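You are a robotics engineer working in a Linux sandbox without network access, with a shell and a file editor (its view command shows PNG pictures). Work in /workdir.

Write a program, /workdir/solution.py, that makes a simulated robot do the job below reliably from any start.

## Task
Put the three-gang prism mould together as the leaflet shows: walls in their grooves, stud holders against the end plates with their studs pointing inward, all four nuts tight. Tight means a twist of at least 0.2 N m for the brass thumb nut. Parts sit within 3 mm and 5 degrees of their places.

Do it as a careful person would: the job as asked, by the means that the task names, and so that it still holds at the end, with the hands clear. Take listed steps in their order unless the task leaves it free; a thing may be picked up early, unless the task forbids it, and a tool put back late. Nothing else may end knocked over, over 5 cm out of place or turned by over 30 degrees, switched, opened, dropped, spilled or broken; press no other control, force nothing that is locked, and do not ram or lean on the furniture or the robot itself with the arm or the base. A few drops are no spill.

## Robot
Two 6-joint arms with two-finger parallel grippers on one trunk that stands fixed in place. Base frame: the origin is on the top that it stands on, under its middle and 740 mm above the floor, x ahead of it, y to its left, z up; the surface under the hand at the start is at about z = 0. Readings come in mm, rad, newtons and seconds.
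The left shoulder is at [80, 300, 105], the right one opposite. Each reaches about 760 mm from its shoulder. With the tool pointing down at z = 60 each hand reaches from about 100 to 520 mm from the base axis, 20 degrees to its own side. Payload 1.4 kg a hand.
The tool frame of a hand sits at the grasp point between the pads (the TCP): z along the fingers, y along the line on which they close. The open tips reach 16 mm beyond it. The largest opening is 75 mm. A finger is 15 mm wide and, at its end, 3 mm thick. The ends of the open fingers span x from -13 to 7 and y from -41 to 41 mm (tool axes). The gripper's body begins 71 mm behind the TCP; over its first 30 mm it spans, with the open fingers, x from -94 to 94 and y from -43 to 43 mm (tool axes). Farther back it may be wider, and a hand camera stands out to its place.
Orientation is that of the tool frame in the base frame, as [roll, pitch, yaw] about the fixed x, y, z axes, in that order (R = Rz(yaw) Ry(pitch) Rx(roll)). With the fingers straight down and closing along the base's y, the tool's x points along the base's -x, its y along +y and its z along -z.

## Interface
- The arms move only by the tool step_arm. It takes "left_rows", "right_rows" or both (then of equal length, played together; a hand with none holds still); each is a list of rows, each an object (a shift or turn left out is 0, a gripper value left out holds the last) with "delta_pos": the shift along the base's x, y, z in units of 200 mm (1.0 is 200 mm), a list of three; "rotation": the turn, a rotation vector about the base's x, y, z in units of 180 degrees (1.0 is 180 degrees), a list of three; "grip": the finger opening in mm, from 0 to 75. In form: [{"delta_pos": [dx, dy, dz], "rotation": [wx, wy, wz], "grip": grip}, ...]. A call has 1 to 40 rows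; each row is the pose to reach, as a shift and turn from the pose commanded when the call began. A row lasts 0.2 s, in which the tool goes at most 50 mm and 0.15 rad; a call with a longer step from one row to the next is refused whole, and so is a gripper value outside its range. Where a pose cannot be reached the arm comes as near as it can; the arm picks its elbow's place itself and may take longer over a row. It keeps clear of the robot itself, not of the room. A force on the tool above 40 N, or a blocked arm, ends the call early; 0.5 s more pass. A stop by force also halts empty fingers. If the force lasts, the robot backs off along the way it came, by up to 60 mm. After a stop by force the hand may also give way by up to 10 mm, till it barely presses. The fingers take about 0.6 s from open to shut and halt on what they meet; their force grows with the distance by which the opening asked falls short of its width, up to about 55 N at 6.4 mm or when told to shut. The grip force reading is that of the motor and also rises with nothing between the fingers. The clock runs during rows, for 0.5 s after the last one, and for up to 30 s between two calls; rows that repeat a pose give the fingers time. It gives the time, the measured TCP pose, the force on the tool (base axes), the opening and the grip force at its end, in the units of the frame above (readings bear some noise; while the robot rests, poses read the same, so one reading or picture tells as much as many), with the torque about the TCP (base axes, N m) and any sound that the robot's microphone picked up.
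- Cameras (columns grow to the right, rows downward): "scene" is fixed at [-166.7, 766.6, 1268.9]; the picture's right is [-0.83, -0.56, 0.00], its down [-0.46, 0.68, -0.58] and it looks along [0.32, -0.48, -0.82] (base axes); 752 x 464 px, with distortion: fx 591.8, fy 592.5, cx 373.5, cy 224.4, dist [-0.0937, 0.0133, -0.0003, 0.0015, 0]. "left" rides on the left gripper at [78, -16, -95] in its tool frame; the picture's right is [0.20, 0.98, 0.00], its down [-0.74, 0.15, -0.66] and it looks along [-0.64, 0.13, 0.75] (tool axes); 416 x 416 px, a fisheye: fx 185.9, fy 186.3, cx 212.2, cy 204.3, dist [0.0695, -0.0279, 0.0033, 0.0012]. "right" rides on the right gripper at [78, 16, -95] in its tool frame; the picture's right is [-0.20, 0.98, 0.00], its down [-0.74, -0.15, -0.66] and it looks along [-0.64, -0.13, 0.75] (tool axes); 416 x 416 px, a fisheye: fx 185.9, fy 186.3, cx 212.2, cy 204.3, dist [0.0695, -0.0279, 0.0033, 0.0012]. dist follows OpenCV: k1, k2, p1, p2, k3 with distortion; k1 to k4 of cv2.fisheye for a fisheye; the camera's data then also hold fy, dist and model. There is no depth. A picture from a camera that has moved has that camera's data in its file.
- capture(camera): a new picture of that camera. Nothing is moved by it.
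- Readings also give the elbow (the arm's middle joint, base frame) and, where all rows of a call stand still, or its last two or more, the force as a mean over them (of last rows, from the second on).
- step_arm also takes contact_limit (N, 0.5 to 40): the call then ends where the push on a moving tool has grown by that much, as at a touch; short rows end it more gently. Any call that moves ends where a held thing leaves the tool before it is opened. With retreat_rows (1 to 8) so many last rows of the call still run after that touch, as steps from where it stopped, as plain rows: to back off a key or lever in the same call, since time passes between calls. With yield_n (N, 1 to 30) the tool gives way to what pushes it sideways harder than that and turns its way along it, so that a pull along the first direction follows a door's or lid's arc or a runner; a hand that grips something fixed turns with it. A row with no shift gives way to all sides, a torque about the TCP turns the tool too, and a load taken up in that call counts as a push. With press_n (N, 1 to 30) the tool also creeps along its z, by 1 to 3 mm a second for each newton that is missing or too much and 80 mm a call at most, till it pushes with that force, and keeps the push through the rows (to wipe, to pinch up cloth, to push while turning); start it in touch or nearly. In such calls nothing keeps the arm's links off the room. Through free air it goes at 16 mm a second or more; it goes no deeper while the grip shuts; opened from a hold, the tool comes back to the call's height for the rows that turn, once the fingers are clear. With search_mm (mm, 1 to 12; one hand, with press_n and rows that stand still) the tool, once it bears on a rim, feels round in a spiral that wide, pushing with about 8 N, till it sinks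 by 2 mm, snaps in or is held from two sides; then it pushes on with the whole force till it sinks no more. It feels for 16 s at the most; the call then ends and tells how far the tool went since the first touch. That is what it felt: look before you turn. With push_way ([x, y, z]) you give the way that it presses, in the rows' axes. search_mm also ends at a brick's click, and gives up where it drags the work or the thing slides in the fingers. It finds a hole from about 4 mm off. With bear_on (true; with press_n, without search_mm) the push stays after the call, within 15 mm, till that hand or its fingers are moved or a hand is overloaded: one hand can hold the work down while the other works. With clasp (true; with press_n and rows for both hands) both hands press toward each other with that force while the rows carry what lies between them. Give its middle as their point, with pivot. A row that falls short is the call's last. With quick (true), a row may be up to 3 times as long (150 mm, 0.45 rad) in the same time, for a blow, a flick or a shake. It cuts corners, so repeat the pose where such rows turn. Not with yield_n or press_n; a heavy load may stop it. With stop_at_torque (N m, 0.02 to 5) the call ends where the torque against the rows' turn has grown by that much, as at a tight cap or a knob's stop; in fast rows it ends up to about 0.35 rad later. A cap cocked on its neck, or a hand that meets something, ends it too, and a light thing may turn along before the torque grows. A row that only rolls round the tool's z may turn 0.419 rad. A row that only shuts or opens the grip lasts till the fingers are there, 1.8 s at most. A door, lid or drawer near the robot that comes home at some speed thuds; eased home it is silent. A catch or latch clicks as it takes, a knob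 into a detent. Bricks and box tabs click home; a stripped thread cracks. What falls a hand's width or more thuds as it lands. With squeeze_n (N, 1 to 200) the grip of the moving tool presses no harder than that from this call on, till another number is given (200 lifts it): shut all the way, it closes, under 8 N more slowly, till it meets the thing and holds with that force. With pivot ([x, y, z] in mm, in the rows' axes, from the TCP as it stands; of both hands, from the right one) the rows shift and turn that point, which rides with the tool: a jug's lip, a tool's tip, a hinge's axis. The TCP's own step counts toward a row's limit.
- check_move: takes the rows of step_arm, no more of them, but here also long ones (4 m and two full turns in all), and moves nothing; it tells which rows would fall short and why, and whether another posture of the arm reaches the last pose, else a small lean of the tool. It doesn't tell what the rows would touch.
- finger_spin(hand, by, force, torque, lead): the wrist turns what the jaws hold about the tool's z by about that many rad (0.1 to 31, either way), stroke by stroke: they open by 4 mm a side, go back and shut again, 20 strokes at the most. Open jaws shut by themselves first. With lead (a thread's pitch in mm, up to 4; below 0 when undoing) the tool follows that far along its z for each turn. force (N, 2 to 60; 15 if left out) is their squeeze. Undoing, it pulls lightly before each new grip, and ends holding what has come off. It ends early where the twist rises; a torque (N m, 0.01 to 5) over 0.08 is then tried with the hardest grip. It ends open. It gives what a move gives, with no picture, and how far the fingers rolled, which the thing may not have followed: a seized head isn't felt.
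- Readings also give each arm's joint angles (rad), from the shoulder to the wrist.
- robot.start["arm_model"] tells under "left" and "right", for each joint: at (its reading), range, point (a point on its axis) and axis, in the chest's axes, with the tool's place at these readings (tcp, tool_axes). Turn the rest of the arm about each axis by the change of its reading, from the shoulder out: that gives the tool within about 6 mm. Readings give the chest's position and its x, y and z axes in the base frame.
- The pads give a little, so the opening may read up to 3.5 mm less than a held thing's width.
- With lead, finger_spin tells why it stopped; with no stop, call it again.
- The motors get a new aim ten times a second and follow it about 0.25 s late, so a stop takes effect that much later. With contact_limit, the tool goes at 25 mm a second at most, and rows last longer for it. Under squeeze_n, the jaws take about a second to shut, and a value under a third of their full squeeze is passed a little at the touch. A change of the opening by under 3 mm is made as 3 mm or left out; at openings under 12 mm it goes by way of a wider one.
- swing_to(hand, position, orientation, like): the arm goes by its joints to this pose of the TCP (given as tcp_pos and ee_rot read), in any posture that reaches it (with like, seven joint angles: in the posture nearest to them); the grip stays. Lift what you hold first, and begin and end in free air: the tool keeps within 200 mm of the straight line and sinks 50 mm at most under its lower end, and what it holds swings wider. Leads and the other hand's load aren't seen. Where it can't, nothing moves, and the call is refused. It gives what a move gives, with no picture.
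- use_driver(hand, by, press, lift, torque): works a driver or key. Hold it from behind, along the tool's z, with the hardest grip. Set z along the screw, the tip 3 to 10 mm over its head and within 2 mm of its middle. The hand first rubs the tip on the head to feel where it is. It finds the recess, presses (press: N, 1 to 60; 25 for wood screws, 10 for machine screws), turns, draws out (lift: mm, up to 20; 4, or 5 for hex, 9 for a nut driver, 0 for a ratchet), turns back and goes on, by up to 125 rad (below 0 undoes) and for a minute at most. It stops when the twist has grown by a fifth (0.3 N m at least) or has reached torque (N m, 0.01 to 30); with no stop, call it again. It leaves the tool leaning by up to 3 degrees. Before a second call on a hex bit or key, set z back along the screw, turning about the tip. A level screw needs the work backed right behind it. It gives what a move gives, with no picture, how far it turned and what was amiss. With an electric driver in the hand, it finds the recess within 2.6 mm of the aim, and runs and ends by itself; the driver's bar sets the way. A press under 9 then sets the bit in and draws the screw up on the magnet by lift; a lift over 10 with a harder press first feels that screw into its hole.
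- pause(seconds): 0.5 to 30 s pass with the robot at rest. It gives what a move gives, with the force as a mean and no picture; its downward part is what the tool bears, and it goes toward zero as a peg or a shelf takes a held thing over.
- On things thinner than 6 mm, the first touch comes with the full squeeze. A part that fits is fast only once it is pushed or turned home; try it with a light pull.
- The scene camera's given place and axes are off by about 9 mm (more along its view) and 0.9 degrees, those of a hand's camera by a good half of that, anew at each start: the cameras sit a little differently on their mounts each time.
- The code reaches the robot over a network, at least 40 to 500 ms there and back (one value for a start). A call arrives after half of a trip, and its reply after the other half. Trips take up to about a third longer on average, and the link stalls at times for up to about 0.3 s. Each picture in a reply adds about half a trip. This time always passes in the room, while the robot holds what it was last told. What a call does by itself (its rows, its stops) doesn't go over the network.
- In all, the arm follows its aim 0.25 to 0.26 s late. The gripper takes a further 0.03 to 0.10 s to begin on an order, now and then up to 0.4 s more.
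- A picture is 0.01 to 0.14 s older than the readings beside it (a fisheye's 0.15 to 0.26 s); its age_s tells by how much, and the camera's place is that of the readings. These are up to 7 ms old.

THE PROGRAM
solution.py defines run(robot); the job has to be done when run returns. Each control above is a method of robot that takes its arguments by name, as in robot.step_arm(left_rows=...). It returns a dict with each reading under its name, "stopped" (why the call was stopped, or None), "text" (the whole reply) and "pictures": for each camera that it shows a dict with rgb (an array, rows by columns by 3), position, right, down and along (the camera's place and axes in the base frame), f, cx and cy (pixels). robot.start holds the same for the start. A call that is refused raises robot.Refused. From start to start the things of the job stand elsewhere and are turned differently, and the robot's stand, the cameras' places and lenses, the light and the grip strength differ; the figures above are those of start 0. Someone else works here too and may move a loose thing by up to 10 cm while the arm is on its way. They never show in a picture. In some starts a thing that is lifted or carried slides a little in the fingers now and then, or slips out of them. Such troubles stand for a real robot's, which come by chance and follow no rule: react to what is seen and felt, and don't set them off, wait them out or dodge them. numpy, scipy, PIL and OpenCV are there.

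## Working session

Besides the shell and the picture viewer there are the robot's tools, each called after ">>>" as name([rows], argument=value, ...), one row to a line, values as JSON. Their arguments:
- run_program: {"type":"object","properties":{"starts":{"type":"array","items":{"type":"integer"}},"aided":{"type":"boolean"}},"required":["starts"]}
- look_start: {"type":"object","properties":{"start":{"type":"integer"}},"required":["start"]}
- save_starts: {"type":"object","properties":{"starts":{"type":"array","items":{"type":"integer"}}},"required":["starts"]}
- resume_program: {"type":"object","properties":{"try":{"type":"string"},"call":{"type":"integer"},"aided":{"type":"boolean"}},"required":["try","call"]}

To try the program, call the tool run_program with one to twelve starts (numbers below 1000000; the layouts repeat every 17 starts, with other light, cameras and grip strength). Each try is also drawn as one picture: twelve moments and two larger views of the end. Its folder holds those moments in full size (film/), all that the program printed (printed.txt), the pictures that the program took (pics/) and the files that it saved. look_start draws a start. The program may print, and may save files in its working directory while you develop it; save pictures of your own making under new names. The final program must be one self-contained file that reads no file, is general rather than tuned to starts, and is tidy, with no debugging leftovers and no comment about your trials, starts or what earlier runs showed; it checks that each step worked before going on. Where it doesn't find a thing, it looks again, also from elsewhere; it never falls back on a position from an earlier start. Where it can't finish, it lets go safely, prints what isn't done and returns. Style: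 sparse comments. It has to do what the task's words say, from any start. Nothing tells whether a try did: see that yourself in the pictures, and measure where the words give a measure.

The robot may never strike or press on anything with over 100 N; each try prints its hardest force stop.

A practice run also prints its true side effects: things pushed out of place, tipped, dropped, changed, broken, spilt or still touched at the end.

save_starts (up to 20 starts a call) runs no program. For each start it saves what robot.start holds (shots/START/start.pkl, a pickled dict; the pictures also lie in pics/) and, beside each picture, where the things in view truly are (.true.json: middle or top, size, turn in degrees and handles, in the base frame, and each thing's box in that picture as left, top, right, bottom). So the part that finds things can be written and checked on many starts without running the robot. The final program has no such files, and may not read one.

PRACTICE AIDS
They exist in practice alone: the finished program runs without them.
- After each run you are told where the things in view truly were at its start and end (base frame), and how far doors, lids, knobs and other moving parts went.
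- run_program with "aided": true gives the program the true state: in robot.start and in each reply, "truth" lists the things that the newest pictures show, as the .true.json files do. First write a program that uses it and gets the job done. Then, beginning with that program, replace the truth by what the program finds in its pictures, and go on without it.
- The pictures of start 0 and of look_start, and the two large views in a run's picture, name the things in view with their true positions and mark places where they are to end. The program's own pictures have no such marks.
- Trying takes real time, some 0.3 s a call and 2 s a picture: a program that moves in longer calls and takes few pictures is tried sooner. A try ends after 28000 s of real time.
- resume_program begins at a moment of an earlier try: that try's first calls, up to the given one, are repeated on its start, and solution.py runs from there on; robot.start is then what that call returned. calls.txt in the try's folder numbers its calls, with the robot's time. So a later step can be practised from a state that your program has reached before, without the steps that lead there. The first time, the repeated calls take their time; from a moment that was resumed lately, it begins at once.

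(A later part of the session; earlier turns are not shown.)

```bash
cd /workdir; cat src/g_handle.py
```

```text
# ---------------------------------------------------------------- taking hold and letting go

def way_out(kind, pose, tool, clear=0):
    """The shift that takes the fingertips well over a part, or back from one that stands on end."""
    if on_end(kind, pose):
        return -BACK * tool[:3, 2]
    tips = apply(tool, [(x, 0, z) for x, _, z in FINGER_OUTLINE])[:, 2].min()
    return Z * (apply(pose, corners_of(kind))[:, 2].max() - tips + 11 + clear)


def gripped(kind, held):
    """The pose near this one in which the part lies square between the pads."""
    middle, R = apply(held, middle_of(kind)), held[:3, :3]
    face = R[:, np.argmax(np.abs(R[1]))]
    face = unit(Y - R[:, 2] * R[1, 2]) if kind == "nut" else face * np.sign(face[1])
    return frame(middle * (1, 0, 1), rot(np.cross(face, Y)) @ R) @ frame(-middle_of(kind))


class Handler(Survey):
    def reach(self, arm, T, speed=80.0, tries=3, within=0.8):
        """Brings the tool straight to a nearby pose, making up for friction."""
        goal = arm.posture(T)
        lever = np.linalg.norm(arm.chain.jacobian(goal)[:3], axis=0) + 90
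        for _ in range(tries):
            miss = goal - arm.q
            way, drag = np.sign(miss), arm.drag(goal)
            off = np.abs(miss) * lever > within / 2
            if np.abs(miss * lever).max() < within:
                break
            if np.abs(miss * lever).max() > 12:
                path = arm.solve(np.array([blend(arm.pose(), T, t) for t in (0.25, 0.5, 0.75, 1)]))[0]
                arm.glide(arm.aim_for(path) + 0.9 * drag * way * off, speed, rest=1)
            else:
                lag = (arm.aim - arm.aim_for(arm.q)) * way
                arm.play([arm.aim + off * (miss + way * np.where(lag > 0.6 * drag, 0, 0.9 * drag - lag))] * 2)
        log("  reach", gap(arm.pose(), T) / (1, 1, 1, DEG, DEG, DEG))  # dbg

    def lift(self, arm, rise, speed=80.0):
        self.reach(arm, arm.pose(self.raised(arm, arm.q, arm.pose()[2, 3] + rise)), speed, tries=1)

    def sunk(self, part):
        """Whether a loose part lies between the walls of the mould, which hide it from a hand that is over it."""
        middle = apply(inv(self.base.pose) @ part.pose, middle_of(part.kind))
        loose = part.kind in ("holder", "nut") and part.seat is None and all(part is not arm.part for arm in self.arms)
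        return loose and bool((np.abs(middle) < (STUD_X, GROOVES[-1], PLATE + HEIGHT)).all())

    def sight(self, arm, part, view, last, spread):
        """A resting part's pose as this arm sees it."""
        if self.sunk(part):
            on_plate = inv(self.base.pose) @ part.pose
            return self.sight_mould(arm, view, last @ inv(on_plate)) @ on_plate
        for widen in (1, 3):
            fit = Fit([view], [(part.shape, last)], widen * spread, apply(last, middle_of(part.kind)), self.scenery(part), seek=4)
            show("sight " + part.kind, view, fit)  # dbg
            log("sight", part.kind, fit.nudge[:3], fit.nudge[3:] / DEG, fit.support, fit.seen)  # dbg
            if fit.support > 0.6 and fit.seen > 15 and abs((fit.moved(last) - part.pose)[2, 3]) < 12:
                return fit.moved(last)
        self.lose(part)
        raise Trouble("the %s is not where it was" % KINDS[part.kind].name)

    def take_hold(self, arm, part, grasp, width, spare=8):
        """Closes the fingers on a part and gives its pose in the tool's frame, unless a close look at it calls for another plan."""
        planned, least, sunk = part.pose, width + spare, self.sunk(part)
        over = way_out(part.kind, planned, planned @ grasp, 20 * sunk)
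        room = lambda: room_for(hand_balls(arm.name, least), (part.pose @ grasp)[None], self.obstacles(part), False)[0]
        arm.grip(min(least + 2 * np.clip(room() - 3, 0, 8), 75))
        self.travel(arm, arm.hover(shifted(planned @ grasp, over), 12))
        view = self.look(arm)
        if not sunk and not self.review(view, apply(planned, middle_of(part.kind)), part):
            return None
        if room() < 0.5 or arm.solve(part.pose @ grasp)[1] < 0.02:
            return None
        if arm.opening > least + 3 + 2 * max(room() - 3, 0):
            arm.grip(least + 2 * max(room() - 3, 0))
        lean = np.r_[0, 0, 0, part.pose[:3, 0] * 3 * DEG * (part.kind == "holder")]
        seen = self.sight(arm, part, view, part.pose, joined(prior((3, 3, 3.5), (0.6, 0.6, 2)), lean[:, None]))
        self.reach(arm, shifted(seen @ grasp, over), tries=1)
        seen = self.sight(arm, part, self.look(arm), seen, prior(2, (0.4, 0.4, 1)))
        for _ in range(2):
            self.reach(arm, seen @ grasp, within=1.5)
            seen = self.sight(arm, part, self.look(arm), seen, prior(1.8, (0.4, 0.4, 0.8)))
            log("before closing", gap(arm.pose(), seen @ grasp)[:3])  # dbg
            short = np.linalg.norm(gap(arm.pose(), seen @ grasp)[:3])
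            if short < 3:
                break
        if short > 12:
            arm.keep_out.append((np.array([[(-12, -40, -12), (12, 40, 12)]], float), seen @ grasp))
            raise Trouble("the %s hand does not get to the %s" % (arm.name, KINDS[part.kind].name))
        held = inv(arm.pose()) @ seen
        arm.grip(0)
        log("closed", arm.width, arm.reply[arm.name + "_grasp_force"])  # dbg
        if not -3 < arm.width - width < 1.5 + (spare - 8) / 4:
            arm.grip(max(arm.width, width) + 8)
            self.lose(part)
            raise Trouble("the fingers missed the %s" % KINDS[part.kind].name)
        part.handled = True
        return held

    def pick(self, arm, part, grasp, width):
        held = self.take_hold(arm, part, grasp, width)
        if held is not None:
            rise = 48 if self.sunk(part) else 25
            arm.take(part, gripped(part.kind, held))
            self.lift(arm, rise, 50)
            self.sight_held(arm, self.look(arm))

    def tow(self, arm, part, tool, spare, grasp, goal):
        """Grips a part from this pose of the tool, which may swing it round, and drags it over the table to the goal."""
        width = KINDS[part.kind].widths[0]
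        if self.take_hold(arm, part, inv(part.pose) @ tool, width, spare) is not None:
            start, end = arm.pose(), shifted(goal @ grasp, 3 * Z)
            part.pose = goal
            arm.follow([blend(start, end, t) for t in np.linspace(0, 1, 20)], 50)
            self.reach(arm, goal @ grasp, tries=2)
            log("TOWED", gap(arm.pose(), goal @ grasp) / (1, 1, 1, DEG, DEG, DEG), arm.force, arm.width)  # dbg
            arm.grip(width + 14)
            self.lift(arm, way_out(part.kind, goal, arm.pose(), 5)[2])

    def sight_held(self, arm, view):
        """Finds how the part lies in the fingers, in which it may have slid."""
        part, tool = arm.part, arm.pose()
        if arm.width < 3:
            raise Trouble("the %s has left the fingers" % KINDS[part.kind].name)
        R, start = np.kron(np.eye(2), tool[:3, :3]), tool @ arm.taken
        others = [(p.shape, p.pose) for p in self.mould() if p is not self.base]
        fit = Fit([view], [(part.shape, start)], R @ prior((2, 1, 2), (0.6, 1, 0.6)), tool[:3, 3], others)
        if fit.support < 0.75:
            wide = Fit([view], [(part.shape, start)], R @ prior((6, 1, 6), (0.6, 7, 0.6)), tool[:3, 3], others, seek=6)
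            log("held wide", (R.T @ wide.nudge) / (1, 1, 1, DEG, DEG, DEG), wide.support, wide.merit, fit.merit)  # dbg
            if wide.merit > fit.merit + 0.1 and wide.support > 0.6:
                fit = wide
                arm.take(part, inv(tool) @ wide.moved(start))
        log("held", (R.T @ fit.nudge) / (1, 1, 1, DEG, DEG, DEG), fit.support, fit.seen, "at", arm.held[:3, 3])  # dbg
        show("held " + part.kind, view, fit)  # dbg
        if fit.support > 0.45:
            arm.held = inv(tool) @ fit.moved(start)
        part.pose = tool @ arm.held
        return fit.support > 0.45

    def sight_mould(self, arm, view, last=None, slack=1.0, without=None, proof=0.8):
        """The base plate's pose as this arm sees it; the mould is noted anew if it has been moved."""
        tool, start = arm.pose(), self.base.pose if last is None else last
        mould = [p for p in self.mould() if p is not without]
        others = self.scenery(*mould)

        def fitted(base, spread, seek):
            fit = Fit([view], [(p.shape, base @ inv(self.base.pose) @ p.pose) for p in mould], spread, tool[:3, 3], others, seek=seek)
            log("mould", fit.nudge[:3], fit.nudge[3:] / DEG, fit.support, fit.seen)  # dbg
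            show("mould", view, fit)  # dbg
            return fit.support * (fit.seen > 30), fit.moved(base)

        moved = lambda T: np.linalg.norm(gap(self.base.pose, T)[:2]) > 11 or abs(gap(self.base.pose, T)[5]) > 3.5 * DEG
        loose = lambda base: joined(2 * ARM_SLACK, about(prior((8, 8, 0), (0, 0, 3)), base[:3, 3], tool[:3, 3]))
        support, seen = fitted(start, slack * ARM_SLACK, 3)
        if support < 0.6:
            support, seen = max((support, seen), fitted(start, loose(start), 8), key=lambda entry: entry[0])
        if support < 0.5 or support < proof + 0.2 and moved(seen):
            near = view.open - blot(view, view.open.copy(), start[None, :3, 3], 110)
            for _, T in Hunt(view, "base", lambda _: 0, self.rng).run(view.open if not near.any() else near, count=5000)[:4]:
                T = T @ frame(turn=Z * np.pi * (T[:3, 0] @ start[:3, 0] < 0))
                support, seen = max((support, seen), fitted(T, loose(T), 5), key=lambda entry: entry[0])
        if support < (proof if moved(seen) else 0.5):
            raise Trouble("the mould is not to be made out")
        if moved(seen):
            log("MOULD MOVED", gap(self.base.pose, seen))  # dbg
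            self.base.pose = flat_pose(seen[0, 3], seen[1, 3], 0, yaw_of(seen))
            for part in self.mould()[1:]:
                part.pose = self.base.pose @ part.seat
        return seen

    def offset(self, arm, seat, base=None, slack=1.0):
        """The base plate as the arm sees it, and how far the held part is from a seat on it."""
        view = self.look(arm)
        if not self.sight_held(arm, view) and base is None:
            raise Trouble("the %s is not to be made out in the fingers" % KINDS[arm.part.kind].name)
        if base is None:
            arm.take(arm.part, arm.held)
        base = self.sight_mould(arm, view, base, slack)
        d = gap(seat, inv(base) @ arm.pose() @ arm.held)
        log("OFFSET", d[:3], d[3:] / DEG, arm.force)  # dbg
        return base, d

    def come_over(self, arm, seat, start):
        """Carries the held part to a pose over its seat, and gives the base plate as the arm sees it there."""
        for _ in range(3):
            self.travel(arm, arm.hover(shifted(self.base.pose @ start @ inv(arm.held), -6 * Z), 6), 150)
            base, d = self.offset(arm, start)
            if np.linalg.norm(d[:2]) < 12 and np.abs(d[3:]).max() < 4 * DEG:
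                break
        tool = seat[None] @ inv(arm.held)
        room = room_for(hand_balls(arm.name, arm.width), self.base.pose @ tool, self.obstacles(arm.part))[0]
        if room < -1.5 or arm.solve(base @ tool)[1][0] < 0:
            raise Blocked("the %s cannot be set in as it is held" % KINDS[arm.part.kind].name)
        return base

    def line_up(self, arm, seat, height):
        """Brings the held part just over the mouth of its seat, each time from the same side of every joint's friction."""
        base = self.come_over(arm, seat, shifted(seat, Z * (height + 18)))
        J = arm.chain.jacobian(arm.q)
        side = np.array([1, np.sign(J[2, 1]), np.sign(J[2, 2]), -np.sign(J[2, 2]) * np.sign(J[3:, 2] @ J[3:, 3]),
                         -np.sign(J[:2, 0] @ J[:2, 4]), -np.sign(J[5, 0] * J[5, 5])])
        lag = -side * arm.drag(arm.q)
        for attempt in range(5):
            goal = arm.posture(base @ shifted(seat, Z * (height + (3.5 if attempt else 10))) @ inv(arm.held))
            stroke = side * (2 * arm.drag(goal) + 0.013)
            arm.play([arm.aim_for(goal) + lag + stroke * t for t in (1, 1, 0.6, 0.3, 0.1, 0, 0)])
            base, d = self.offset(arm, seat, base, 0.5)
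            if d[2] > height + 1.5 or not attempt:
                lag = np.clip(arm.aim - arm.aim_for(arm.q), -0.08, 0.08)
            aside = np.linalg.norm(d[:2]) + 80 * abs(d[5]) * (arm.part.kind != "nut")
            if aside < 1.2 and d[2] < height + 7 and np.abs(d[3:5]).max() < 0.012:
                break
        return base, d

    def dip(self, arm, seat):
        """Dips the held holder edgewise into its bay and turns it square, which centres it between the walls."""
        stage = lambda angle, z: seat @ frame((0, 9 * abs(angle), z), Z * angle)
        angles = np.array([55, -55, 45, -45, 35, -35]) * DEG
        tools = np.array([self.base.pose @ stage(angle, 30) for angle in angles]) @ inv(arm.held)
        costs = hold_costs(arm, tools, self.obstacles(arm.part), 30, arm.width) - 5 * np.abs(angles)
        if costs.min() == np.inf:
            raise Blocked("there is no room to turn a stud holder over its bay")
        angle = angles[np.argmin(costs)]
        base = self.come_over(arm, seat, stage(angle, HEIGHT + 18))
        for _ in range(3):
            self.reach(arm, base @ stage(angle, HEIGHT + 5) @ inv(arm.held), tries=2)
            base, d = self.offset(arm, stage(angle, HEIGHT + 5), base, 0.5)
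            if np.linalg.norm(d[:2]) < 2.5:
                break
        self.reach(arm, base @ stage(angle, HEIGHT - 11) @ inv(arm.held), 40, tries=2)
        arm.follow([base @ stage(a, HEIGHT - 11) @ inv(arm.held) for a in np.linspace(angle, 0, 8)], 100)
        log("DIP", angle / DEG, gap(seat, inv(base) @ arm.pose() @ arm.held) / (1, 1, 1, DEG, DEG, DEG), arm.force)  # dbg
        return base, np.r_[0, 0, HEIGHT - 11, 0, 0, 0]

    def wiggle(self, arm, radius=4.5, turns=3, grow=1.0):
        """Presses the held part lightly on what is under it while it goes round in a ring that grows or shrinks, and yaws to and fro."""
        t = np.r_[np.zeros(3), np.linspace(0, 1, 11 * turns), 1]
        size = np.where(t % 1 > 0, 0.75 + grow * (t - 0.5) / 2, 0)
        phase = 2 * np.pi * turns * t
        d = size[:, None] * np.c_[radius * np.cos(phase), radius * np.sin(phase), np.zeros((len(t), 3)), 0.016 * np.sin(1.4 * phase)]
        arm.press([arm.chain.inverse(nudged(arm.chain.forward(arm.aim), row))[0] for row in d], 1.5)

    def insert(self, arm, seat):
        """Lowers the held part all the way into a seat; gives the base plate as the arm sees it, and the part's offset."""
        K, holder = KINDS[arm.part.kind], arm.part.kind == "holder"
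        for _ in range(4):
            base, d = self.dip(arm, seat) if holder else self.line_up(arm, seat, K.depth)
            for _ in range(4):
                self.wiggle(arm, grow=-1.5 if holder else 1)
                before, (base, d) = min(d[2], K.depth), self.offset(arm, seat, base)
                log("RESULT", arm.part.kind, d[:3], d[3:] / DEG)  # dbg
                stalled, lean = d[2] > before - 2, np.abs(d[3:5]).max() / (2 if holder else 1)
                astray = np.linalg.norm(d[:2]) > (12 if holder else 4.5)
                if d[2] < (5.5 if stalled else 2.5) and lean < 2.5 * DEG and not astray:
                    return base, d
                if stalled or astray or lean > 3.5 * DEG:
                    break
                self.reach(arm, base @ shifted(seat, Z * (d[2] + 2)) @ inv(arm.held), tries=1)
            self.lift(arm, K.depth + 18 - d[2], 50)
        raise Trouble("the %s does not go in" % K.name)

    def let_go(self, arm, pose, seat=None, spare=10, clear=5):
        part, held, away = arm.part, arm.held, way_out(arm.part.kind, arm.pose() @ arm.held, arm.pose(), clear)
        part.pose, part.seat = pose, seat
        arm.take(None, None)
        if on_end(part.kind, pose):
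            log("on end", gap(pose, arm.pose() @ held) / (1, 1, 1, DEG, DEG, DEG))  # dbg
            self.reach(arm, shifted(pose, Z * (arm.pose() @ held - pose)[2, 3]) @ inv(held), tries=2)
            arm.grip(np.minimum(arm.width + np.array([-3, 0, 3, 10, 30]), 75))
            self.reach(arm, shifted(arm.pose(), away), 40, tries=1)
        else:
            arm.grip(arm.width + spare)
            self.lift(arm, away[2])

    def set_down(self, arm, pose):
        """Stands the held part at a place, unless a look shows that this is not free."""
        part = arm.part
        self.travel(arm, arm.hover(shifted(pose, 15 * Z) @ inv(arm.held), 7), 150)
        view = self.look(arm)
        self.sight_held(arm, view)
        same = self.review(view, pose[:3, 3])
        if not same or room_for(part_balls(part.kind, 0), shifted(pose, Z)[None], self.obstacles(part), False)[0] < 0.5:
            raise Blocked("the place for the %s is not free" % KINDS[part.kind].name)
        self.reach(arm, shifted(pose, 6 * Z) @ inv(arm.held), tries=2)
        arm.press([arm.aim] * 9, 3)
        T = arm.pose() @ arm.held
        log("set down", gap(pose, T) / (1, 1, 1, DEG, DEG, DEG))  # dbg
        self.let_go(arm, nudged(pose, gap(pose, T) * (1, 1, 0, 0, 0, 1)))

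    # ------------------------------------------------------------ choosing arms and grasps

    def hold_table(self, part, pose, lift, spare, strain=5):
        """The twins of a pose of the part, and for each arm, twin and grasp what it costs to hold the part so."""
        K, poses = KINDS[part.kind], twins(part.kind, pose)
        tools, tall = poses[:, None] @ K.grasps, on_end(part.kind, pose)
        return poses, np.array([hold_costs(arm, tools, self.obstacles(part), lift, K.widths + spare, strain, tall) for arm in self.arms])

    def holds(self, part, pose, lift, spare):
        """For each arm and grasp, the least cost of holding the part at this pose, varied after setbacks, and the twin to hold."""
        poses, costs = self.hold_table(part, pose, lift, spare)
        whim = self.setbacks * (self.rng.random() + self.rng.random((2, 1)) + self.rng.random(costs[:, 0].shape))
        return costs.min(1) + KINDS[part.kind].costs / 2 + whim, poses[costs.argmin(1)]

    def strokes(self, nut, pose):
        """For each arm and grasp, the longest clockwise turn of a nut at this pose, and the twin at which it starts."""
        for strain in (2.5, 0):
            poses, costs = self.hold_table(nut, pose, 20, 20, strain)
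            free, spans = (costs < 1.2) & KINDS["nut"].seating, np.zeros(costs.shape)
            run = free
            for step in range(1, 19):
                run = run & np.roll(free, step, 1)
                spans += run * 10 * DEG
            if spans.max() > 1.3:
                break
        return spans.max(1), poses[(spans - 0.01 * np.minimum(costs, 9)).argmax(1)]

    def seat_holds(self, part, seat):
        K = KINDS[part.kind]
        if part.kind == "nut":
            spans, poses = self.strokes(part, self.base.pose @ seat)
            return np.where(spans > 1, 3 / np.maximum(spans, 1), np.inf) + K.costs, poses
        costs, poses = self.holds(part, self.base.pose @ seat, K.depth + 14, 5)
        return np.where(K.seating, costs + 2 * K.costs, np.inf), poses

    def spots(self, part, rest):
        """Poses in which a part can be put down on the table or on the bare base plate."""
        poses = [flat_pose(x, y, 0, yaw * DEG) for x in range(110, 520, 30) for y in range(-480, 481, 30) for yaw in range(0, 360, 20)]
        if part.kind == "end":
            poses += [self.base.pose @ flat_pose(x, 0, PLATE, yaw * DEG) for x in (-30, 0, 30) for yaw in (70, 90, 110, 250, 270, 290)]
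        poses, feet = np.array(poses), apply(rest, part_balls(part.kind, 0)[:, :3])
        feet = np.c_[feet, np.full(len(feet), 60 * on_end(part.kind, rest))][feet[:, 2] < 1][::3]
        poses = poses[self.on_bench(apply(poses, feet[:, :3]), 50).all(1)]
        room = np.concatenate([room_for(feet, chunk, self.obstacles(part, self.base), False) for chunk in np.array_split(poses, 20)])
        off_plate = room_for(feet, poses, [(self.base.shape.boxes, self.base.pose)], False)
        return poses[(room > 20) & ((off_plate > 20) | (poses[:, 2, 3] > 0))] @ rest

    def best_spot(self, part, rest, *legs):
        """Where to put a part down so that it costs least to hold it in one way, as (cost, arm, grasp, opening), of each leg."""
        def costs(poses, obstacles):
            return [np.array([cost + hold_costs(arm, poses @ grasp, obstacles, 45, opening, tall=tall)
                              for cost, arm, grasp, opening in leg]) for leg in legs]

        spots, tall = self.spots(part, rest), on_end(part.kind, rest)
        reach = sum(c.min(0) for c in costs(spots, None))
        order = np.argsort(reach)[:np.isfinite(reach).sum()]
        for chosen in (order[:400:5], order[1::len(order) // 300 + 1]) if len(order) > 1 else ():
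            tables = costs(spots[chosen], self.obstacles(part))
            total = sum(c.min(0) for c in tables) + self.setbacks * self.rng.random(len(chosen))
            best = np.argmin(total)
            if np.isfinite(total[best]):
                return total[best], spots[chosen[best]], np.argmin(tables[0][:, best])
        return np.inf, None, 0

    def relay(self, part, here, starts, rest, onward):
        """The best move of a part to a place from which it can be taken on in one of the onward ways."""
        K, here = KINDS[part.kind], np.where(off_table(part.kind, rest), here, np.inf)
        ways = [(a, g) for a in (0, 1) for g in np.argsort(here[a])[:6] if np.isfinite(here[a, g])]
        if not ways or not onward:
            return (np.inf,)
        cost, spot, first = self.best_spot(part, rest, [(here[a, g], self.arms[a], K.grasps[g], K.widths[g] + 8) for a, g in ways], onward)
        return cost + 4, part, starts[ways[first]], *ways[first], spot, False

    def plan(self, kind, seat):
        """The next move towards filling a seat: the part, the arm, the grasp's number, where it goes, and whether that is the seat."""
        K, parts = KINDS[kind], [p for p in self.parts if p.kind == kind and p.seat is None]
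        if not parts:
            return None
        there, goals = self.seat_holds(max(parts, key=self.sunk), seat)
        heres = [(part, *self.holds(part, part.pose, 45, 8)) for part in parts]
        heres = sorted([(part, here - 20 * self.sunk(part), starts) for part, here, starts in heres], key=lambda entry: entry[1].min())
        options = []
        for part, here, starts in heres:
            a, g = np.unravel_index(np.argmin(here + there), here.shape)
            options.append((here[a, g] + there[a, g], part, starts[a, g], a, g, goals[a, g], True))
        onward = [(there[a, g], self.arms[a], K.grasps[g], K.widths[g] + 8)
                  for a in (0, 1) for g in np.argsort(there[a])[:6] if there[a, g] < np.inf]
        for part, here, starts in heres[:3]:
            if min(option[0] for option in options) > here.min() + there.min() + 4:
                options.append(self.relay(part, here, starts, np.eye(4), onward))
        for rest in LYING.get(kind, ()) if min(option[0] for option in options) == np.inf else ():
            righting = np.flatnonzero(off_table(kind, np.eye(4)) & off_table(kind, rest))
            onward = [(K.costs[g] / 4, arm, inv(rest) @ twin @ K.grasps[g], K.widths[g] + 8)
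                      for arm, twin, g in product(self.arms, twins(kind, rest), righting[np.argsort(K.costs[righting])[:6]])]
            options += [self.relay(part, here, starts, rest, onward) for part, here, starts in heres[:2]
                        if kind == "nut" or abs(part.pose[2] - rest[2]).max() > 0.3]
        best = min(options, key=lambda option: option[0])
        if best[0] == np.inf:
            return None
        _, part, part.pose, a, g, goal, final = best
        log("PLAN", kind, best[0], self.arms[a].name, part.pose[:3, 3], K.grasps[g][:3, 2], goal[:3, 3], final, np.array([o[0] for o in options]))  # dbg
        return part, self.arms[a], g, goal, final

    def tow_goal(self, arm, part, start, grasp):
        """The cost and pose of the best place for picking a part up that it can be dragged to straight from the start."""
        K, tool, obstacles = KINDS[part.kind], start @ grasp, self.obstacles(part)
        body, hand = part_balls(part.kind, 0), hand_balls(arm.name, K.widths[0])
        body = body[body[:, 2] == 0] + (0, 0, 5, 0)
        swing = room_for(body, np.array([blend(part.pose, start, t) for t in np.linspace(0, 1, 8)]), obstacles, False)
        rooms = lambda tools: np.array([room_for(body, tools @ inv(grasp), obstacles, False), room_for(hand, tools, obstacles, False)])
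        first = rooms(tool[None])
        if swing.min() < min(swing[0] - 1, 6) or first[1, 0] < 5:
            return np.inf, None
        moves = np.c_[self.rng.uniform(-260, 260, (2500, 2)), np.zeros((2500, 3)), self.rng.normal(0, 0.5, 2500)]
        lengths = np.linalg.norm(moves[:, :2], axis=1)
        risks = lengths / 150 + np.abs(moves[:, 5]) + hold_costs(arm, np.array([nudged(tool, move) for move in moves]), None, 35, 0, 0)
        for t in np.linspace(1, 0.05, 20):
            alive, last = np.flatnonzero(risks < np.inf), t == 1
            if not len(alive):
                return np.inf, None
            tools = np.array([nudged(tool, t * move) for move in moves[alive]])
            room = rooms(tools)
            free = (room > np.minimum(first - 1 + t * lengths[alive] / 12, [[14], [20]])).all(0)
            free &= self.on_bench(apply(tools @ inv(grasp), body[:, :3]), 20 * last).all(1)
            risks[alive] += np.where(free, 3 / np.maximum(room, 1).min(0), np.inf)
            risks[alive[free]] += hold_costs(arm, tools[free], obstacles, 35 * last, K.widths[0] + 8 + 6 * last, 0)
        goals, risks = np.array([nudged(tool, move) for move in moves])[risks < np.inf] @ inv(grasp), risks[risks < np.inf]
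        some = np.flatnonzero(K.seating)[::3]
        plain = inv(start) @ twins(part.kind, start)[:, None] @ K.grasps[some]
        costs = np.min([hold_costs(other, goals[:, None, None] @ plain, None, 45, 0) + K.costs[some] / 2 for other in self.arms], (0, 2, 3))
        options = [(self.holds(part, goals[i], 45, 8)[0].min() + risks[i], goals[i]) for i in np.argsort(costs + risks)[:8]]
        log("tow goals", len(goals), np.isfinite(costs).sum(), first.T, np.sort(risks)[:3])  # dbg
        return min(options, key=lambda option: option[0], default=(np.inf, None))

    def plan_tow(self, kind):
        """A way to drag one of the parts that cannot be picked up where they lie."""
        options = []
        loose = [p for p in self.parts if p.kind == kind and kind in TOWS and p.seat is None]
        for part in [p for p in loose if p.pose[2, 3] < 1 and p.pose[2, 2] > 0.99]:
            for arm, skew in product(self.arms, range(-30, 31, 10)):
                (holds, costs), spare = TOWS[kind], 9 + abs(skew)
                starts = np.array([turned(part.pose, tool[:3, 3], Z * skew * DEG) for tool in part.pose @ holds])
                costs = costs / 8 + abs(skew) / 8 + hold_costs(arm, starts @ holds, self.obstacles(), 35, KINDS[kind].widths[0] + spare)
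                costs += self.setbacks * self.rng.random(len(costs))
                options += [(costs[g], arm, part, starts[g], holds[g], spare) for g in np.argsort(costs)[:3] if costs[g] < np.inf]
        plans = []
        for cost, arm, part, start, grasp, spare in sorted(options, key=lambda option: option[0])[:14]:
            onward, goal = self.tow_goal(arm, part, start, grasp) if len(plans) < 4 else (np.inf, None)
            if onward < np.inf:
                log("PLAN TOW", kind, cost, onward, arm.name, part.pose[:3, 3], grasp[:3, 3], grasp[:3, 2], spare, goal[:2, 3], yaw_of(goal) / DEG, yaw_of(part.pose) / DEG)  # dbg
                plans.append((cost + onward, (arm, part, start @ grasp, spare, grasp, goal)))
        return min(plans, key=lambda plan: plan[0])[1] if plans else None
```

```bash
cd /workdir; cat src/h_job.py
```

```text
# ---------------------------------------------------------------- the job

# Torques at the hand (N m); both leave a margin over the nuts' 0.2 N m for the friction of the joints.
TIGHT, FIRM = 0.45, 0.35
# A holder as it is first let go in its bay, in the frame of its seat.
LOOSE_HOLDER = frame((0, 13.5, 0))


class Stuck(Exception):
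    """The job cannot go on."""


class Job(Handler):
    def place(self, arm, goal, grasp):
        """Puts the held part into its seat, given in the base plate's frame."""
        part = arm.part
        if part.kind == "nut":
            self.start_thread(arm, goal)
            return
        base, d = self.insert(arm, goal)
        if part.kind == "holder":
            self.draw_home(arm, part, grasp, self.stand(arm, goal, base, d))
        else:
            self.let_go(arm, self.base.pose @ goal, goal)
            self.inspect(arm, part, base)

    def inspect(self, arm, part, base):
        """Checks by a look that a part that has been let go lies in its seat."""
        view = self.look(arm)
        base = self.sight_mould(arm, view, base, without=part)
        T, others = base @ part.seat, [(p.shape, base @ inv(self.base.pose) @ p.pose) for p in self.mould() if p is not part]
        fit = Fit([view], [(part.shape, T)], prior(1, 0.5), apply(T, middle_of(part.kind)), others)
        show("inspect", view, fit)  # dbg
        log("INSPECT", part.kind, fit.nudge[:3], fit.nudge[3:] / DEG, fit.support, fit.seen)  # dbg
        if fit.seen > 20 and fit.support < 0.55 or np.linalg.norm(fit.nudge[:3]) > 5:
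            self.lose(part)
            raise Trouble("the %s does not lie in its seat" % KINDS[part.kind].name)

    def audit(self):
        """Looks down on the mould: whether it has moved, how things lie that fell into it, and which holders are astray."""
        holders = [part for part in self.mould() if part.kind == "holder" and part.fast]
        marks = [(x, y, 40) for x in (-92, -50, 50, 92) for y in (-72, -30, 30, 72)]
        for attempt in range(5):
            arms = sorted(self.arms, key=lambda arm: np.linalg.norm(self.base.pose[:3, 3] - arm.chain.point[0]) + 100 * arm.parked)
            arm = next((arm for arm in arms if arm.part), arms[attempt % 2])
            view = self.overlook(arm, apply(self.base.pose, marks), (230, 330) if attempt % 3 else (160, 220))
            if not view:
                continue
            try:
                seen = self.sight_mould(arm, view, proof=0.6)
            except Trouble:
                continue
            view.pose = self.base.pose @ inv(seen) @ view.pose
            for part in [part for part in self.parts if self.sunk(part)]:
                self.review(view, apply(part.pose, middle_of(part.kind)), part)
            for holder in holders[:]:
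                astray = self.astray(view, holder)
                if astray is not None:
                    holder.fast = not astray
                    holders.remove(holder)
            if not holders or arm.part or attempt > 2:
                return
        raise Trouble("the mould is not to be made out from above")

    # ------------------------------------------------------------ stud holders

    def astray(self, view, holder):
        """Whether a view from over the mould shows a holder fallen over or off its end plate; None if it does not tell."""
        T, others = self.base.pose @ holder.seat, self.scenery(holder)
        back = apply(T @ ON_STUD, [(x, y, z) for x in (-12, -6, 0, 6, 12) for y, z in ((2, 39.5), (-2, 39.5), (-4.5, 36), (-4.5, 32))])
        beyond = back + 60 * unit(back - view.pose[:3, 3])
        back = back[~hidden(beyond, view, [(BARE_HOLDER, T @ frame((0, 3, 0)))]) & view.shows(view.pixels(back), view.open)]
        fallen = share(view, "brass", back, others, None) if len(back) > 5 else None
        if fallen is None:
            return None
        fit = Fit([view], [(holder.shape, T)], np.kron(np.eye(2), T[:3, :3]) @ prior((0.5, 3, 0.3), (0, 0, 1)), T[:3, 3], others, seek=4)
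        show("holder", view, fit)  # dbg
        log("AUDIT", holder.seat[:2, 3], fallen, len(back), fit.nudge[:3] @ T[:3, :3], fit.support, fit.seen)  # dbg
        return fallen > 0.4 or fit.support > 0.6 and fit.nudge[:3] @ T[:3, 1] > 2.2

    def stand(self, arm, goal, base, d):
        """Lets go of a holder in its bay, far enough from the end plate for the finger between them to touch neither."""
        for _ in range(2):
            if abs(d[0]) < 2.5:
                break
            self.reach(arm, base @ shifted(goal, Z * (d[2] + 1)) @ inv(arm.held), tries=2)
            base, d = self.offset(arm, goal, base, 0.5)
        log("STAND", d[:3], d[3:] / DEG, d[:3] @ goal[:3, 1])  # dbg
        self.let_go(arm, self.base.pose @ goal, goal @ inv(LOOSE_HOLDER), 10 + np.clip(d[:3] @ goal[:3, 1], -3, 2), 20)
        return base

    def backing(self, holder):
        """The width of a holder with its end plate, or of the clamp bar that lies over both."""
        return 30 if self.occupant("bar", seats("bar")[int(holder.seat[0, 3] < 0)]) else 22

    def pinch(self, arm, holder, aims, openings):
        """Grips a holder with its end plate, slowly, as a jolt would topple its neighbours, and notes whether they met."""
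        width = self.backing(holder)
        arm.play(aims, width + np.array(openings), squeeze_n=200)
        arm.grip(width + np.array([6, 3, 0, -3, -6]))
        log("PINCH", arm.width, arm.force)  # dbg
        show("pinched", self.look(arm))  # dbg
        if -2 < arm.width - width < 0.8:
            holder.pose, holder.fast = self.base.pose @ holder.seat, True
        arm.grip(max(arm.width, width) + 14)
        self.lift(arm, 42)

    def draw_home(self, arm, holder, grasp, base):
        """Draws a holder that stands in its bay against the end plate."""
        tool = holder.seat @ frame((0, 3 - self.backing(holder) / 2, -2.5)) @ grasp
        self.reach(arm, shifted(base @ tool, 42 * Z), tries=1)
        arm.grip(68)
        base = self.sight_mould(arm, self.look(arm), base)
        self.reach(arm, base @ tool, within=1.5)
        self.pinch(arm, holder, [arm.aim] * 6, (30, 24, 18, 15, 12, 9))

    def set_up(self, holder):
        """Raises a holder that may have fallen over, with a finger that follows the arc of its upper edge, and draws it home."""
        width, (sweeps, costs) = self.backing(holder), bay_grasps(19)
        start, middle = [holder.seat @ frame((0, y, 0)) @ sweeps for y in (37 - width, 3 - width / 2)]
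        costs = costs + [hold_costs(arm, self.base.pose @ [start, middle], self.obstacles(holder), 52, 75).sum(0) for arm in self.arms]
        a, g = np.unravel_index(np.argmin(costs + self.setbacks * self.rng.random(costs.shape)), costs.shape)
        log("SET UP", holder.seat[:2, 3], costs.min(1))  # dbg
        if costs[a, g] == np.inf or self.setbacks > 3:
            self.lose(holder)
            raise Trouble("a stud holder cannot be set against its end plate")
        arm, start, middle = self.arms[a], start[g], middle[g]
        arm.grip(75)
        self.travel(arm, arm.hover(shifted(self.base.pose @ start, 54 * Z), 6))
        base = self.sight_mould(arm, self.look(arm), without=holder)
        self.reach(arm, shifted(base @ start, 36 * Z), tries=2)
        base = self.sight_mould(arm, self.look(arm), base, without=holder)
        self.reach(arm, base @ start, 50)
        self.reach(arm, shifted(base @ middle, 2 * Z), 25, tries=2)
        openings = np.arange(72 - width, 8, -3)
        path = np.array([arm.posture(shifted(base @ middle, Z * rise)) for rise in np.sqrt(39 ** 2 - (openings / 2) ** 2) - 28])
        self.pinch(arm, holder, arm.aim_for(path) + 0.9 * arm.drag(path) * np.sign(path[-1] - path[0]), openings)
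        if not holder.fast:
            raise Trouble("a stud holder does not sit against its end plate")

    # ------------------------------------------------------------ nuts

    def arc(self, arm, nut, tool, axis, span):
        """Commands that screw the tool clockwise about an upright axis, as far as there is room, and the lead that friction asks for."""
        turns = np.linspace(0, span, int(span / 0.36) + 2)
        tools = np.array([shifted(turned(tool, axis, -Z * turn), -Z * turn / (2 * np.pi)) for turn in turns])
        path, room = arm.solve(tools)
        free = (room > 0.06) & (room_for(hand_balls(arm.name, 26), tools, self.obstacles(nut, *self.mould())) > 0)
        path = path[:max(2, np.argmin(np.r_[free[1:], False]) + 1)]
        return path, 0.8 * FRICTION * np.sign(np.gradient(path, axis=0))

    def start_thread(self, arm, seat):
        """Sets the held nut on its stud and turns it until a light pull shows that the thread has caught."""
        nut, depth = arm.part, KINDS["nut"].depth
        for attempt in range(4):
            base, d = self.line_up(arm, seat, depth)
            self.wiggle(arm, 2.5, 2)
            base, d = self.offset(arm, seat, base)
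            log("RESULT nut", attempt, d[:3], d[3:] / DEG)  # dbg
            if np.linalg.norm(d[:2]) < 3 and d[2] < depth + 1 + attempt and np.abs(d[3:5]).max() < 5 * DEG:
                path, lead = self.arc(arm, nut, shifted(arm.pose(), -1.3 * Z), apply(arm.pose() @ arm.held, middle_of("nut")), 3.1)
                arm.play(np.vstack([path + lead, path[-1]]), quick=True)
                low, rest = arm.pose()[2, 3], arm.aim
                up = arm.solve(shifted(arm.pose(), 6 * Z))[0]
                arm.play([up + FRICTION * np.sign(up - arm.q)] * 2)
                log("PULL", arm.pose()[2, 3] - low, arm.force, len(path))  # dbg
                if arm.pose()[2, 3] - low < 3:
                    arm.play([rest] * 2)
                    self.let_go(arm, self.base.pose @ seat, seat, 16)
                    return
            self.lift(arm, 18, 50)
        raise Trouble("a thumb nut does not catch its thread")

    def nut_height(self, arm, nut, base):
        """The base plate as the arm sees it, and how far a nut on its stud is over the clamp bar."""
        view = self.look(arm)
        base = self.sight_mould(arm, view, base, without=nut)
        T = shifted(base @ nut.seat, 3 * Z)
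        fit = Fit([view], [(nut.shape, T)], prior((0.3, 0.3, 3), 0), T[:3, 3], seek=4)
        show("nut", view, fit)  # dbg
        log("nut height", fit.nudge[:3] + (0, 0, 3), fit.support, fit.seen)  # dbg
        if fit.support < 0.45:
            self.lose(nut)
            raise Trouble("a thumb nut is not on its stud")
        return base, fit.nudge[2] + 3

    def twist(self, arm, axis):
        """The torque (N m) that the hand meets about an upright axis."""
        return arm.reply[arm.name + "_torque"][2] + np.cross(arm.pose()[:3, 3] - axis, arm.force)[2] / 1000

    def snug(self, arm, axis):
        """Turns a nut in small steps with a hard grip; True if it takes the wanted torque."""
        arm.grip(0)
        tool, aim, angle, twists = arm.pose(), arm.aim - arm.q, 0.0, [0.0]
        while angle < 0.5 and twists[-1] < TIGHT:
            angle += 0.04 + 0.06 * ramp(twists[-1], 0.35, 0.1)
            arm.play([arm.solve(turned(tool, axis, -Z * angle))[0] + aim] * 2)
            twists.append(self.twist(arm, axis))
        log("SNUG", angle, np.array(twists), gap(tool, arm.pose())[5], arm.force, arm.width, arm.reply[arm.name + "_grasp_force"])  # dbg
        return max(twists) > FIRM and sorted(twists)[-2] > 0.7 * FIRM

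    def tighten(self, nut, down=False):
        """Runs a nut down stroke by stroke, unless it is down, and makes it tight."""
        K = KINDS["nut"]
        spans, starts = self.strokes(nut, nut.pose)
        worth = np.where(spans < 0.5, -np.inf, spans - K.costs + self.setbacks * self.rng.random(spans.shape))
        a, g = np.unravel_index(np.argmax(worth), spans.shape)
        arm, span, tool = self.arms[a], spans[a, g], inv(self.base.pose) @ starts[a, g] @ K.grasps[g]
        log("TIGHTEN", arm.name, span, K.grasps[g][:3, 2])  # dbg
        if span < 0.5:
            raise Trouble("a thumb nut is out of reach")
        arm.grip(44, 20)
        self.travel(arm, arm.hover(shifted(self.base.pose @ tool, 28 * Z), 8))
        base, height = self.nut_height(arm, nut, None)
        for stroke in range(int(60 / span) + 4):
            if stroke % 5 == 0 or down:
                self.reach(arm, shifted(base @ tool, Z * max(height, 0)), tries=2)
                base, height = self.nut_height(arm, nut, base)
            axis, start = (base @ nut.seat)[:3, 3], shifted(base @ tool, Z * max(height, 0))
            if down and height < 2.5:
                self.reach(arm, start, tries=2)
                nut.fast = self.snug(arm, axis)
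                arm.grip(44, 20)
                if nut.fast:
                    self.lift(arm, 36)
                    return
                self.reach(arm, start, 200, tries=1)
            path, lead = self.arc(arm, nut, start, axis, span)
            arm.play(arm.aim, 0)
            if not 22 < arm.width < 27:
                raise Trouble("the fingers missed a thumb nut")
            down = not arm.play(np.vstack([(path + lead)[1:], (path + lead)[-1]]), quick=True, stop_at_torque=0.15)
            log("STROKE", stroke, down, height, self.twist(arm, axis), arm.force, arm.width, len(path))  # dbg
            done = np.argmin(np.abs(path - arm.q).sum(1))
            arm.play(np.vstack([arm.aim, arm.aim, (path - lead)[done::-1]]), 44, quick=True)
            height -= span / (2 * np.pi) * done / (len(path) - 1)
        raise Trouble("a thumb nut does not get tight")

    # ------------------------------------------------------------ the order of work, and what is done about troubles

    def occupant(self, kind, seat):
        return next((p for p in self.parts if p.kind == kind and p.seat is not None and
                     np.linalg.norm(apply(p.seat, middle_of(kind)) - apply(seat, middle_of(kind))) < 5), None)

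    def filled(self, kind, seat):
        part = self.occupant(kind, seat)
        return part is not None and (part.fast or kind not in ("holder", "nut"))

    def carry(self, part, arm, g, goal, final):
        K = KINDS[part.kind]
        goal = inv(self.base.pose) @ goal if final else goal
        self.pick(arm, part, K.grasps[g], K.widths[g])
        if arm.part and final:
            self.place(arm, goal, K.grasps[g])
        elif arm.part:
            self.set_down(arm, goal)

    def advance(self, kind, seat, down=False):
        """Makes one move towards filling a seat."""
        part = self.occupant(kind, seat)
        if part:
            return self.tighten(part, down) if kind == "nut" else self.set_up(part)
        seat = seat @ LOOSE_HOLDER if kind == "holder" else seat
        for attempt in range(3):
            if attempt:
                self.parts, self.ghosts = [p for p in self.parts if p.kind not in KINDS or p.seat is not None], []
                self.survey([])
            if any(self.sunk(p) for p in self.parts if p.kind == kind):
                self.audit()
            move = self.plan(kind, seat)
            tow = not move and self.plan_tow(kind)
            if move or tow:
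                break
        else:
            raise Stuck("there is no %s in sight that can be brought to its place" % KINDS[kind].name)
        if tow:
            self.tow(*tow)
        else:
            self.carry(*move)
        if self.hints:
            self.search()

    def rise(self, arm):
        """Lifts a hand out of wherever it is, and leaves behind a part that is held fast there."""
        if arm.part and arm.width < 3:
            arm.part.pose = arm.pose() @ arm.held
            self.lose(arm.part)
            arm.take(None, None)
        if not arm.part and arm.opening < arm.width - 3:
            arm.grip(arm.width + 10)
        if arm.part:
            part, start = arm.part, arm.pose()
            T = inv(self.base.pose) @ start @ arm.held
            seat = min(seats(part.kind), key=lambda seat: np.linalg.norm((seat - T)[:3, 3]))
            if part.kind == "nut" and np.linalg.norm((seat - T)[:2, 3]) < 8 and T[2, 3] < STUD_TOP + 3:
                self.let_go(arm, self.base.pose @ seat, seat, 16)
            else:
                self.lift(arm, 15, 30)
                if arm.pose()[2, 3] < start[2, 3] + 4:
                    self.reach(arm, start, tries=1)
                    self.let_go(arm, start @ arm.held)
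                    self.lose(part)
        low = apply(arm.pose(), self.balls(arm)[:, :3])[:, 2].min()
        self.lift(arm, max((85 if self.floor(arm.pose()[None, :2, 3])[0] >= PLATE else 55) - low, 5), 50)

    def put_away(self, arm):
        """Stands down what a hand holds."""
        rests, grasp = np.array([np.eye(4), *LYING.get(arm.part.kind, ())]), inv(arm.held)
        unders = np.maximum(2 - room_for(hand_balls(arm.name, arm.width + 10), rests @ grasp, []), 0)
        rest, under = rests[np.argmin(unders)], unders.min()
        spot = self.best_spot(arm.part, rest, [(0, arm, shifted(grasp, under * rest[2, :3]), arm.width + 10)])[1]
        if spot is None:
            raise Trouble("there is no place to put the %s down" % KINDS[arm.part.kind].name)
        self.set_down(arm, spot)

    def clear_hands(self):
        """Gets both hands clear and empty, with a look at the mould if one of them was near it."""
        for arm in [arm for arm in self.arms if not arm.parked]:
            near = np.linalg.norm((arm.pose() - self.base.pose)[:2, 3]) < 200
            self.rise(arm)
            if near and self.upset:
                self.upset = False
                self.audit()
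            if arm.part:
                self.put_away(arm)

    def persist(self, step, done, tries):
        """Repeats a step until it is done, getting clear after each trouble."""
        trouble, self.setbacks = Trouble("a step does not come to an end"), 0
        for _ in range(tries):
            if done():
                return
            try:
                if self.upset and self.top:
                    self.clear_hands()
                    if self.hints:
                        self.search()
                self.upset = False
                step()
            except Trouble as caught:
                trouble, self.upset, self.setbacks = caught, True, self.setbacks + 1
                log("TROUBLE", caught)  # dbg
            checkpoint(self) if self.top else 0  # dbg
        if not done():
            raise Stuck(trouble)

    def prepare(self):
        self.fold_up()
        self.get_bearings()
        self.survey(self.views[:])

    def fill(self, kind):
        for seat in seats(kind):
            self.persist(lambda: self.advance(kind, seat), lambda: self.filled(kind, seat), 12)

    def check_holders(self):
        """Looks the holders over and sets them right, until all are seen in their places."""
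        for _ in range(4):
            looks = []
            self.persist(lambda: looks.append(self.audit()), lambda: looks, 3)
            if all(self.filled("holder", seat) for seat in seats("holder")):
                return
            self.fill("holder")

    def assemble(self):
        for kind in KINDS:
            self.fill(kind)
            if kind in ("holder", "bar"):
                self.check_holders()
        # Drawing down one end of a bar may ease the nut at its other end.
        for seat in seats("nut")[::2]:
            self.occupant("nut", seat).fast = False
            self.persist(lambda: self.advance("nut", seat, True), lambda: self.filled("nut", seat), 6)
        self.check_holders()

    def withdraw(self):
        """Leaves both hands empty and clear of the work."""
        for _ in range(3):
            try:
                if self.top:
                    self.clear_hands()
                for arm in sorted(self.arms, key=lambda arm: arm.parked):
                    self.park(arm)
                return
            except Trouble:
                continue
        for arm in self.arms:
            if arm.part:
                for _ in range(2):
                    arm.press([arm.aim] * 30, 3)
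                self.let_go(arm, arm.pose() @ arm.held)

    def work(self):
        try:
            self.persist(self.prepare, lambda: self.top and not self.unseen, 3)
            self.assemble()
        except Stuck as reason:
            print("The mould is not finished: %s." % reason)
            for kind in KINDS:
                count = sum(not self.filled(kind, seat) for seat in seats(kind))
                if count:
                    print("Not in place%s: %d x %s" % (" and tight" * (kind == "nut"), count, KINDS[kind].name))
        else:
            print("The mould is put together and its four nuts are tight.")
        try:
            self.withdraw()
        except Trouble as trouble:
            print("The hands are not clear: %s." % trouble)


def run(robot):
    Job(robot).work()
```

```bash
cd /workdir; cat tmp/n1.py; echo ----; cat tmp/n2.py; echo ----; cat dev/res.sh dev/full.sh; echo ----; cat dev/phys.py; ls dev
```

```text
exec(open('/workdir/dev/phys.py').read())
ims=[]
def crop(path,T=None,S=6,R=32):
    d=pickle.load(open(path,'rb')); v=unpack(d['view'])
    if T is None: T=d['fits'][0]['parts'][0][1]
    uv=v.pixels(apply(T,(0,0,8.)))
    im=cv2.getRectSubPix(v.rgb,(2*R,2*R),tuple(map(float,uv)))
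    return label(up(im,S),os.path.basename(path)[:-4])
D='runs/052_start88/dbg/'
ims=[crop(D+'1192_survey.pkl',frame((153,-123,0)))]+[crop(D+n+'.pkl') for n in ('1195_sight_nut','1197_sight_nut','1201_sight_nut','1204_held_nut')]
ims+=[crop(p) for p in sorted(glob.glob(D+'11[78]*_nut.pkl'))[:5]]
tile(ims,5,'tmp/n1.jpg')
----
exec(open('/workdir/dev/phys.py').read())
poly=np.array([(x,z) for x,_,z in FINGER_OUTLINE[:4]]+[(6.4,16.4),(6.4,-30)],np.float32)
seg=np.c_[np.zeros((22,2)),np.linspace(5.3,16,22)]
def overlap(g,d=(0,0)):
    P=apply(inv(g),seg)[:,[0,2]]+d
    return np.mean([cv2.pointPolygonTest(poly,tuple(map(float,p)),False)>0 for p in P])*10.7
def worst(g,r=2): return min(overlap(g,r*np.array([np.cos(a),np.sin(a)])) for a in np.arange(8)*np.pi/4)
def rest(a):
    R=rot(Y*a*DEG); pts=np.array([(x,0,z) for x,z in ((13,5.3),(13,16),(-13,5.3),(-13,16),(7.8,0),(-7.8,0))])
    return frame(-Z*(pts@R[2]).min(),R)
H=hand_balls('left',30)
clear=lambda T: room_for(H,T[None],[])[0]
if __name__=='__main__':
  K=KINDS['nut']
  for g,c,s in zip(K.grasps,K.costs,K.seating):
    print(s,'tilt %4.0f'%(np.arctan2(-g[0,2],-g[2,2])/DEG),'centre',apply(inv(g),(0,0,10.65))[[0,2]],'ov %.1f %.1f'%(overlap(g),worst(g)),'clear',np.array([clear(rest(a)@g) for a in (0,90,-90,180)]),'cost %.1f'%c)
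  for a,b in ((0,90),(0,-90),(180,90),(180,-90)):
    out=[]
    for th in range(-180,180,2):
        R=rot(Y*th*DEG)@DOWN
        if max((rest(a)[:3,:3]@R)[2,2],(rest(b)[:3,:3]@R)[2,2])>-0.55: continue
        for xc in np.arange(-12,8,1.):
            for zc in np.arange(8,20,1.):
                g=frame((0,0,10.65),R)@frame((-xc,0,-zc)); c=min(clear(rest(a)@g),clear(rest(b)@g))
                if c>-3: out.append((c,th,xc,zc,overlap(g),worst(g)))
    out=np.array(out)
    for lim in (-1,0,1,2,3):
        o=out[out[:,0]>lim]
        if len(o): print(a,b,lim,o[np.argmax(o[:,5]+0.1*o[:,4])])
----
#!/bin/bash
# res.sh run call [python statement]
cat > /workdir/solution.py <<EOF
exec(open('/workdir/dev/phys.py').read())
def run(robot):
    b = resume(Job, robot, '$1', $2)
    guarded(b, lambda: ${3:-b.assemble()})
EOF
#!/bin/bash
cat > /workdir/solution.py <<EOF
exec(open('/workdir/dev/phys.py').read())
def run(robot):
    remember(robot); b = Job(Spy(robot))
    guarded(b, b.work)
EOF
----
exec(open('/workdir/dev/pre.py').read())
exec(open('/workdir/dev/hooks.py').read())
import traceback
def guarded(b, f):
    try: f()
    except Exception:
        log('CRASH', traceback.format_exc()); print(traceback.format_exc()[-400:]); checkpoint(b, True)
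    log('END cpu', time.process_time(), 'real', time.time() - DEV['t0'])
__pycache__
build.py
exp.py
full.sh
geo0.py
hooks.py
lg.sh
load.py
mock.py
phys.py
pre.py
raw.py
res.sh
sheet.py
topmap.py
truth.py
viz.py
```

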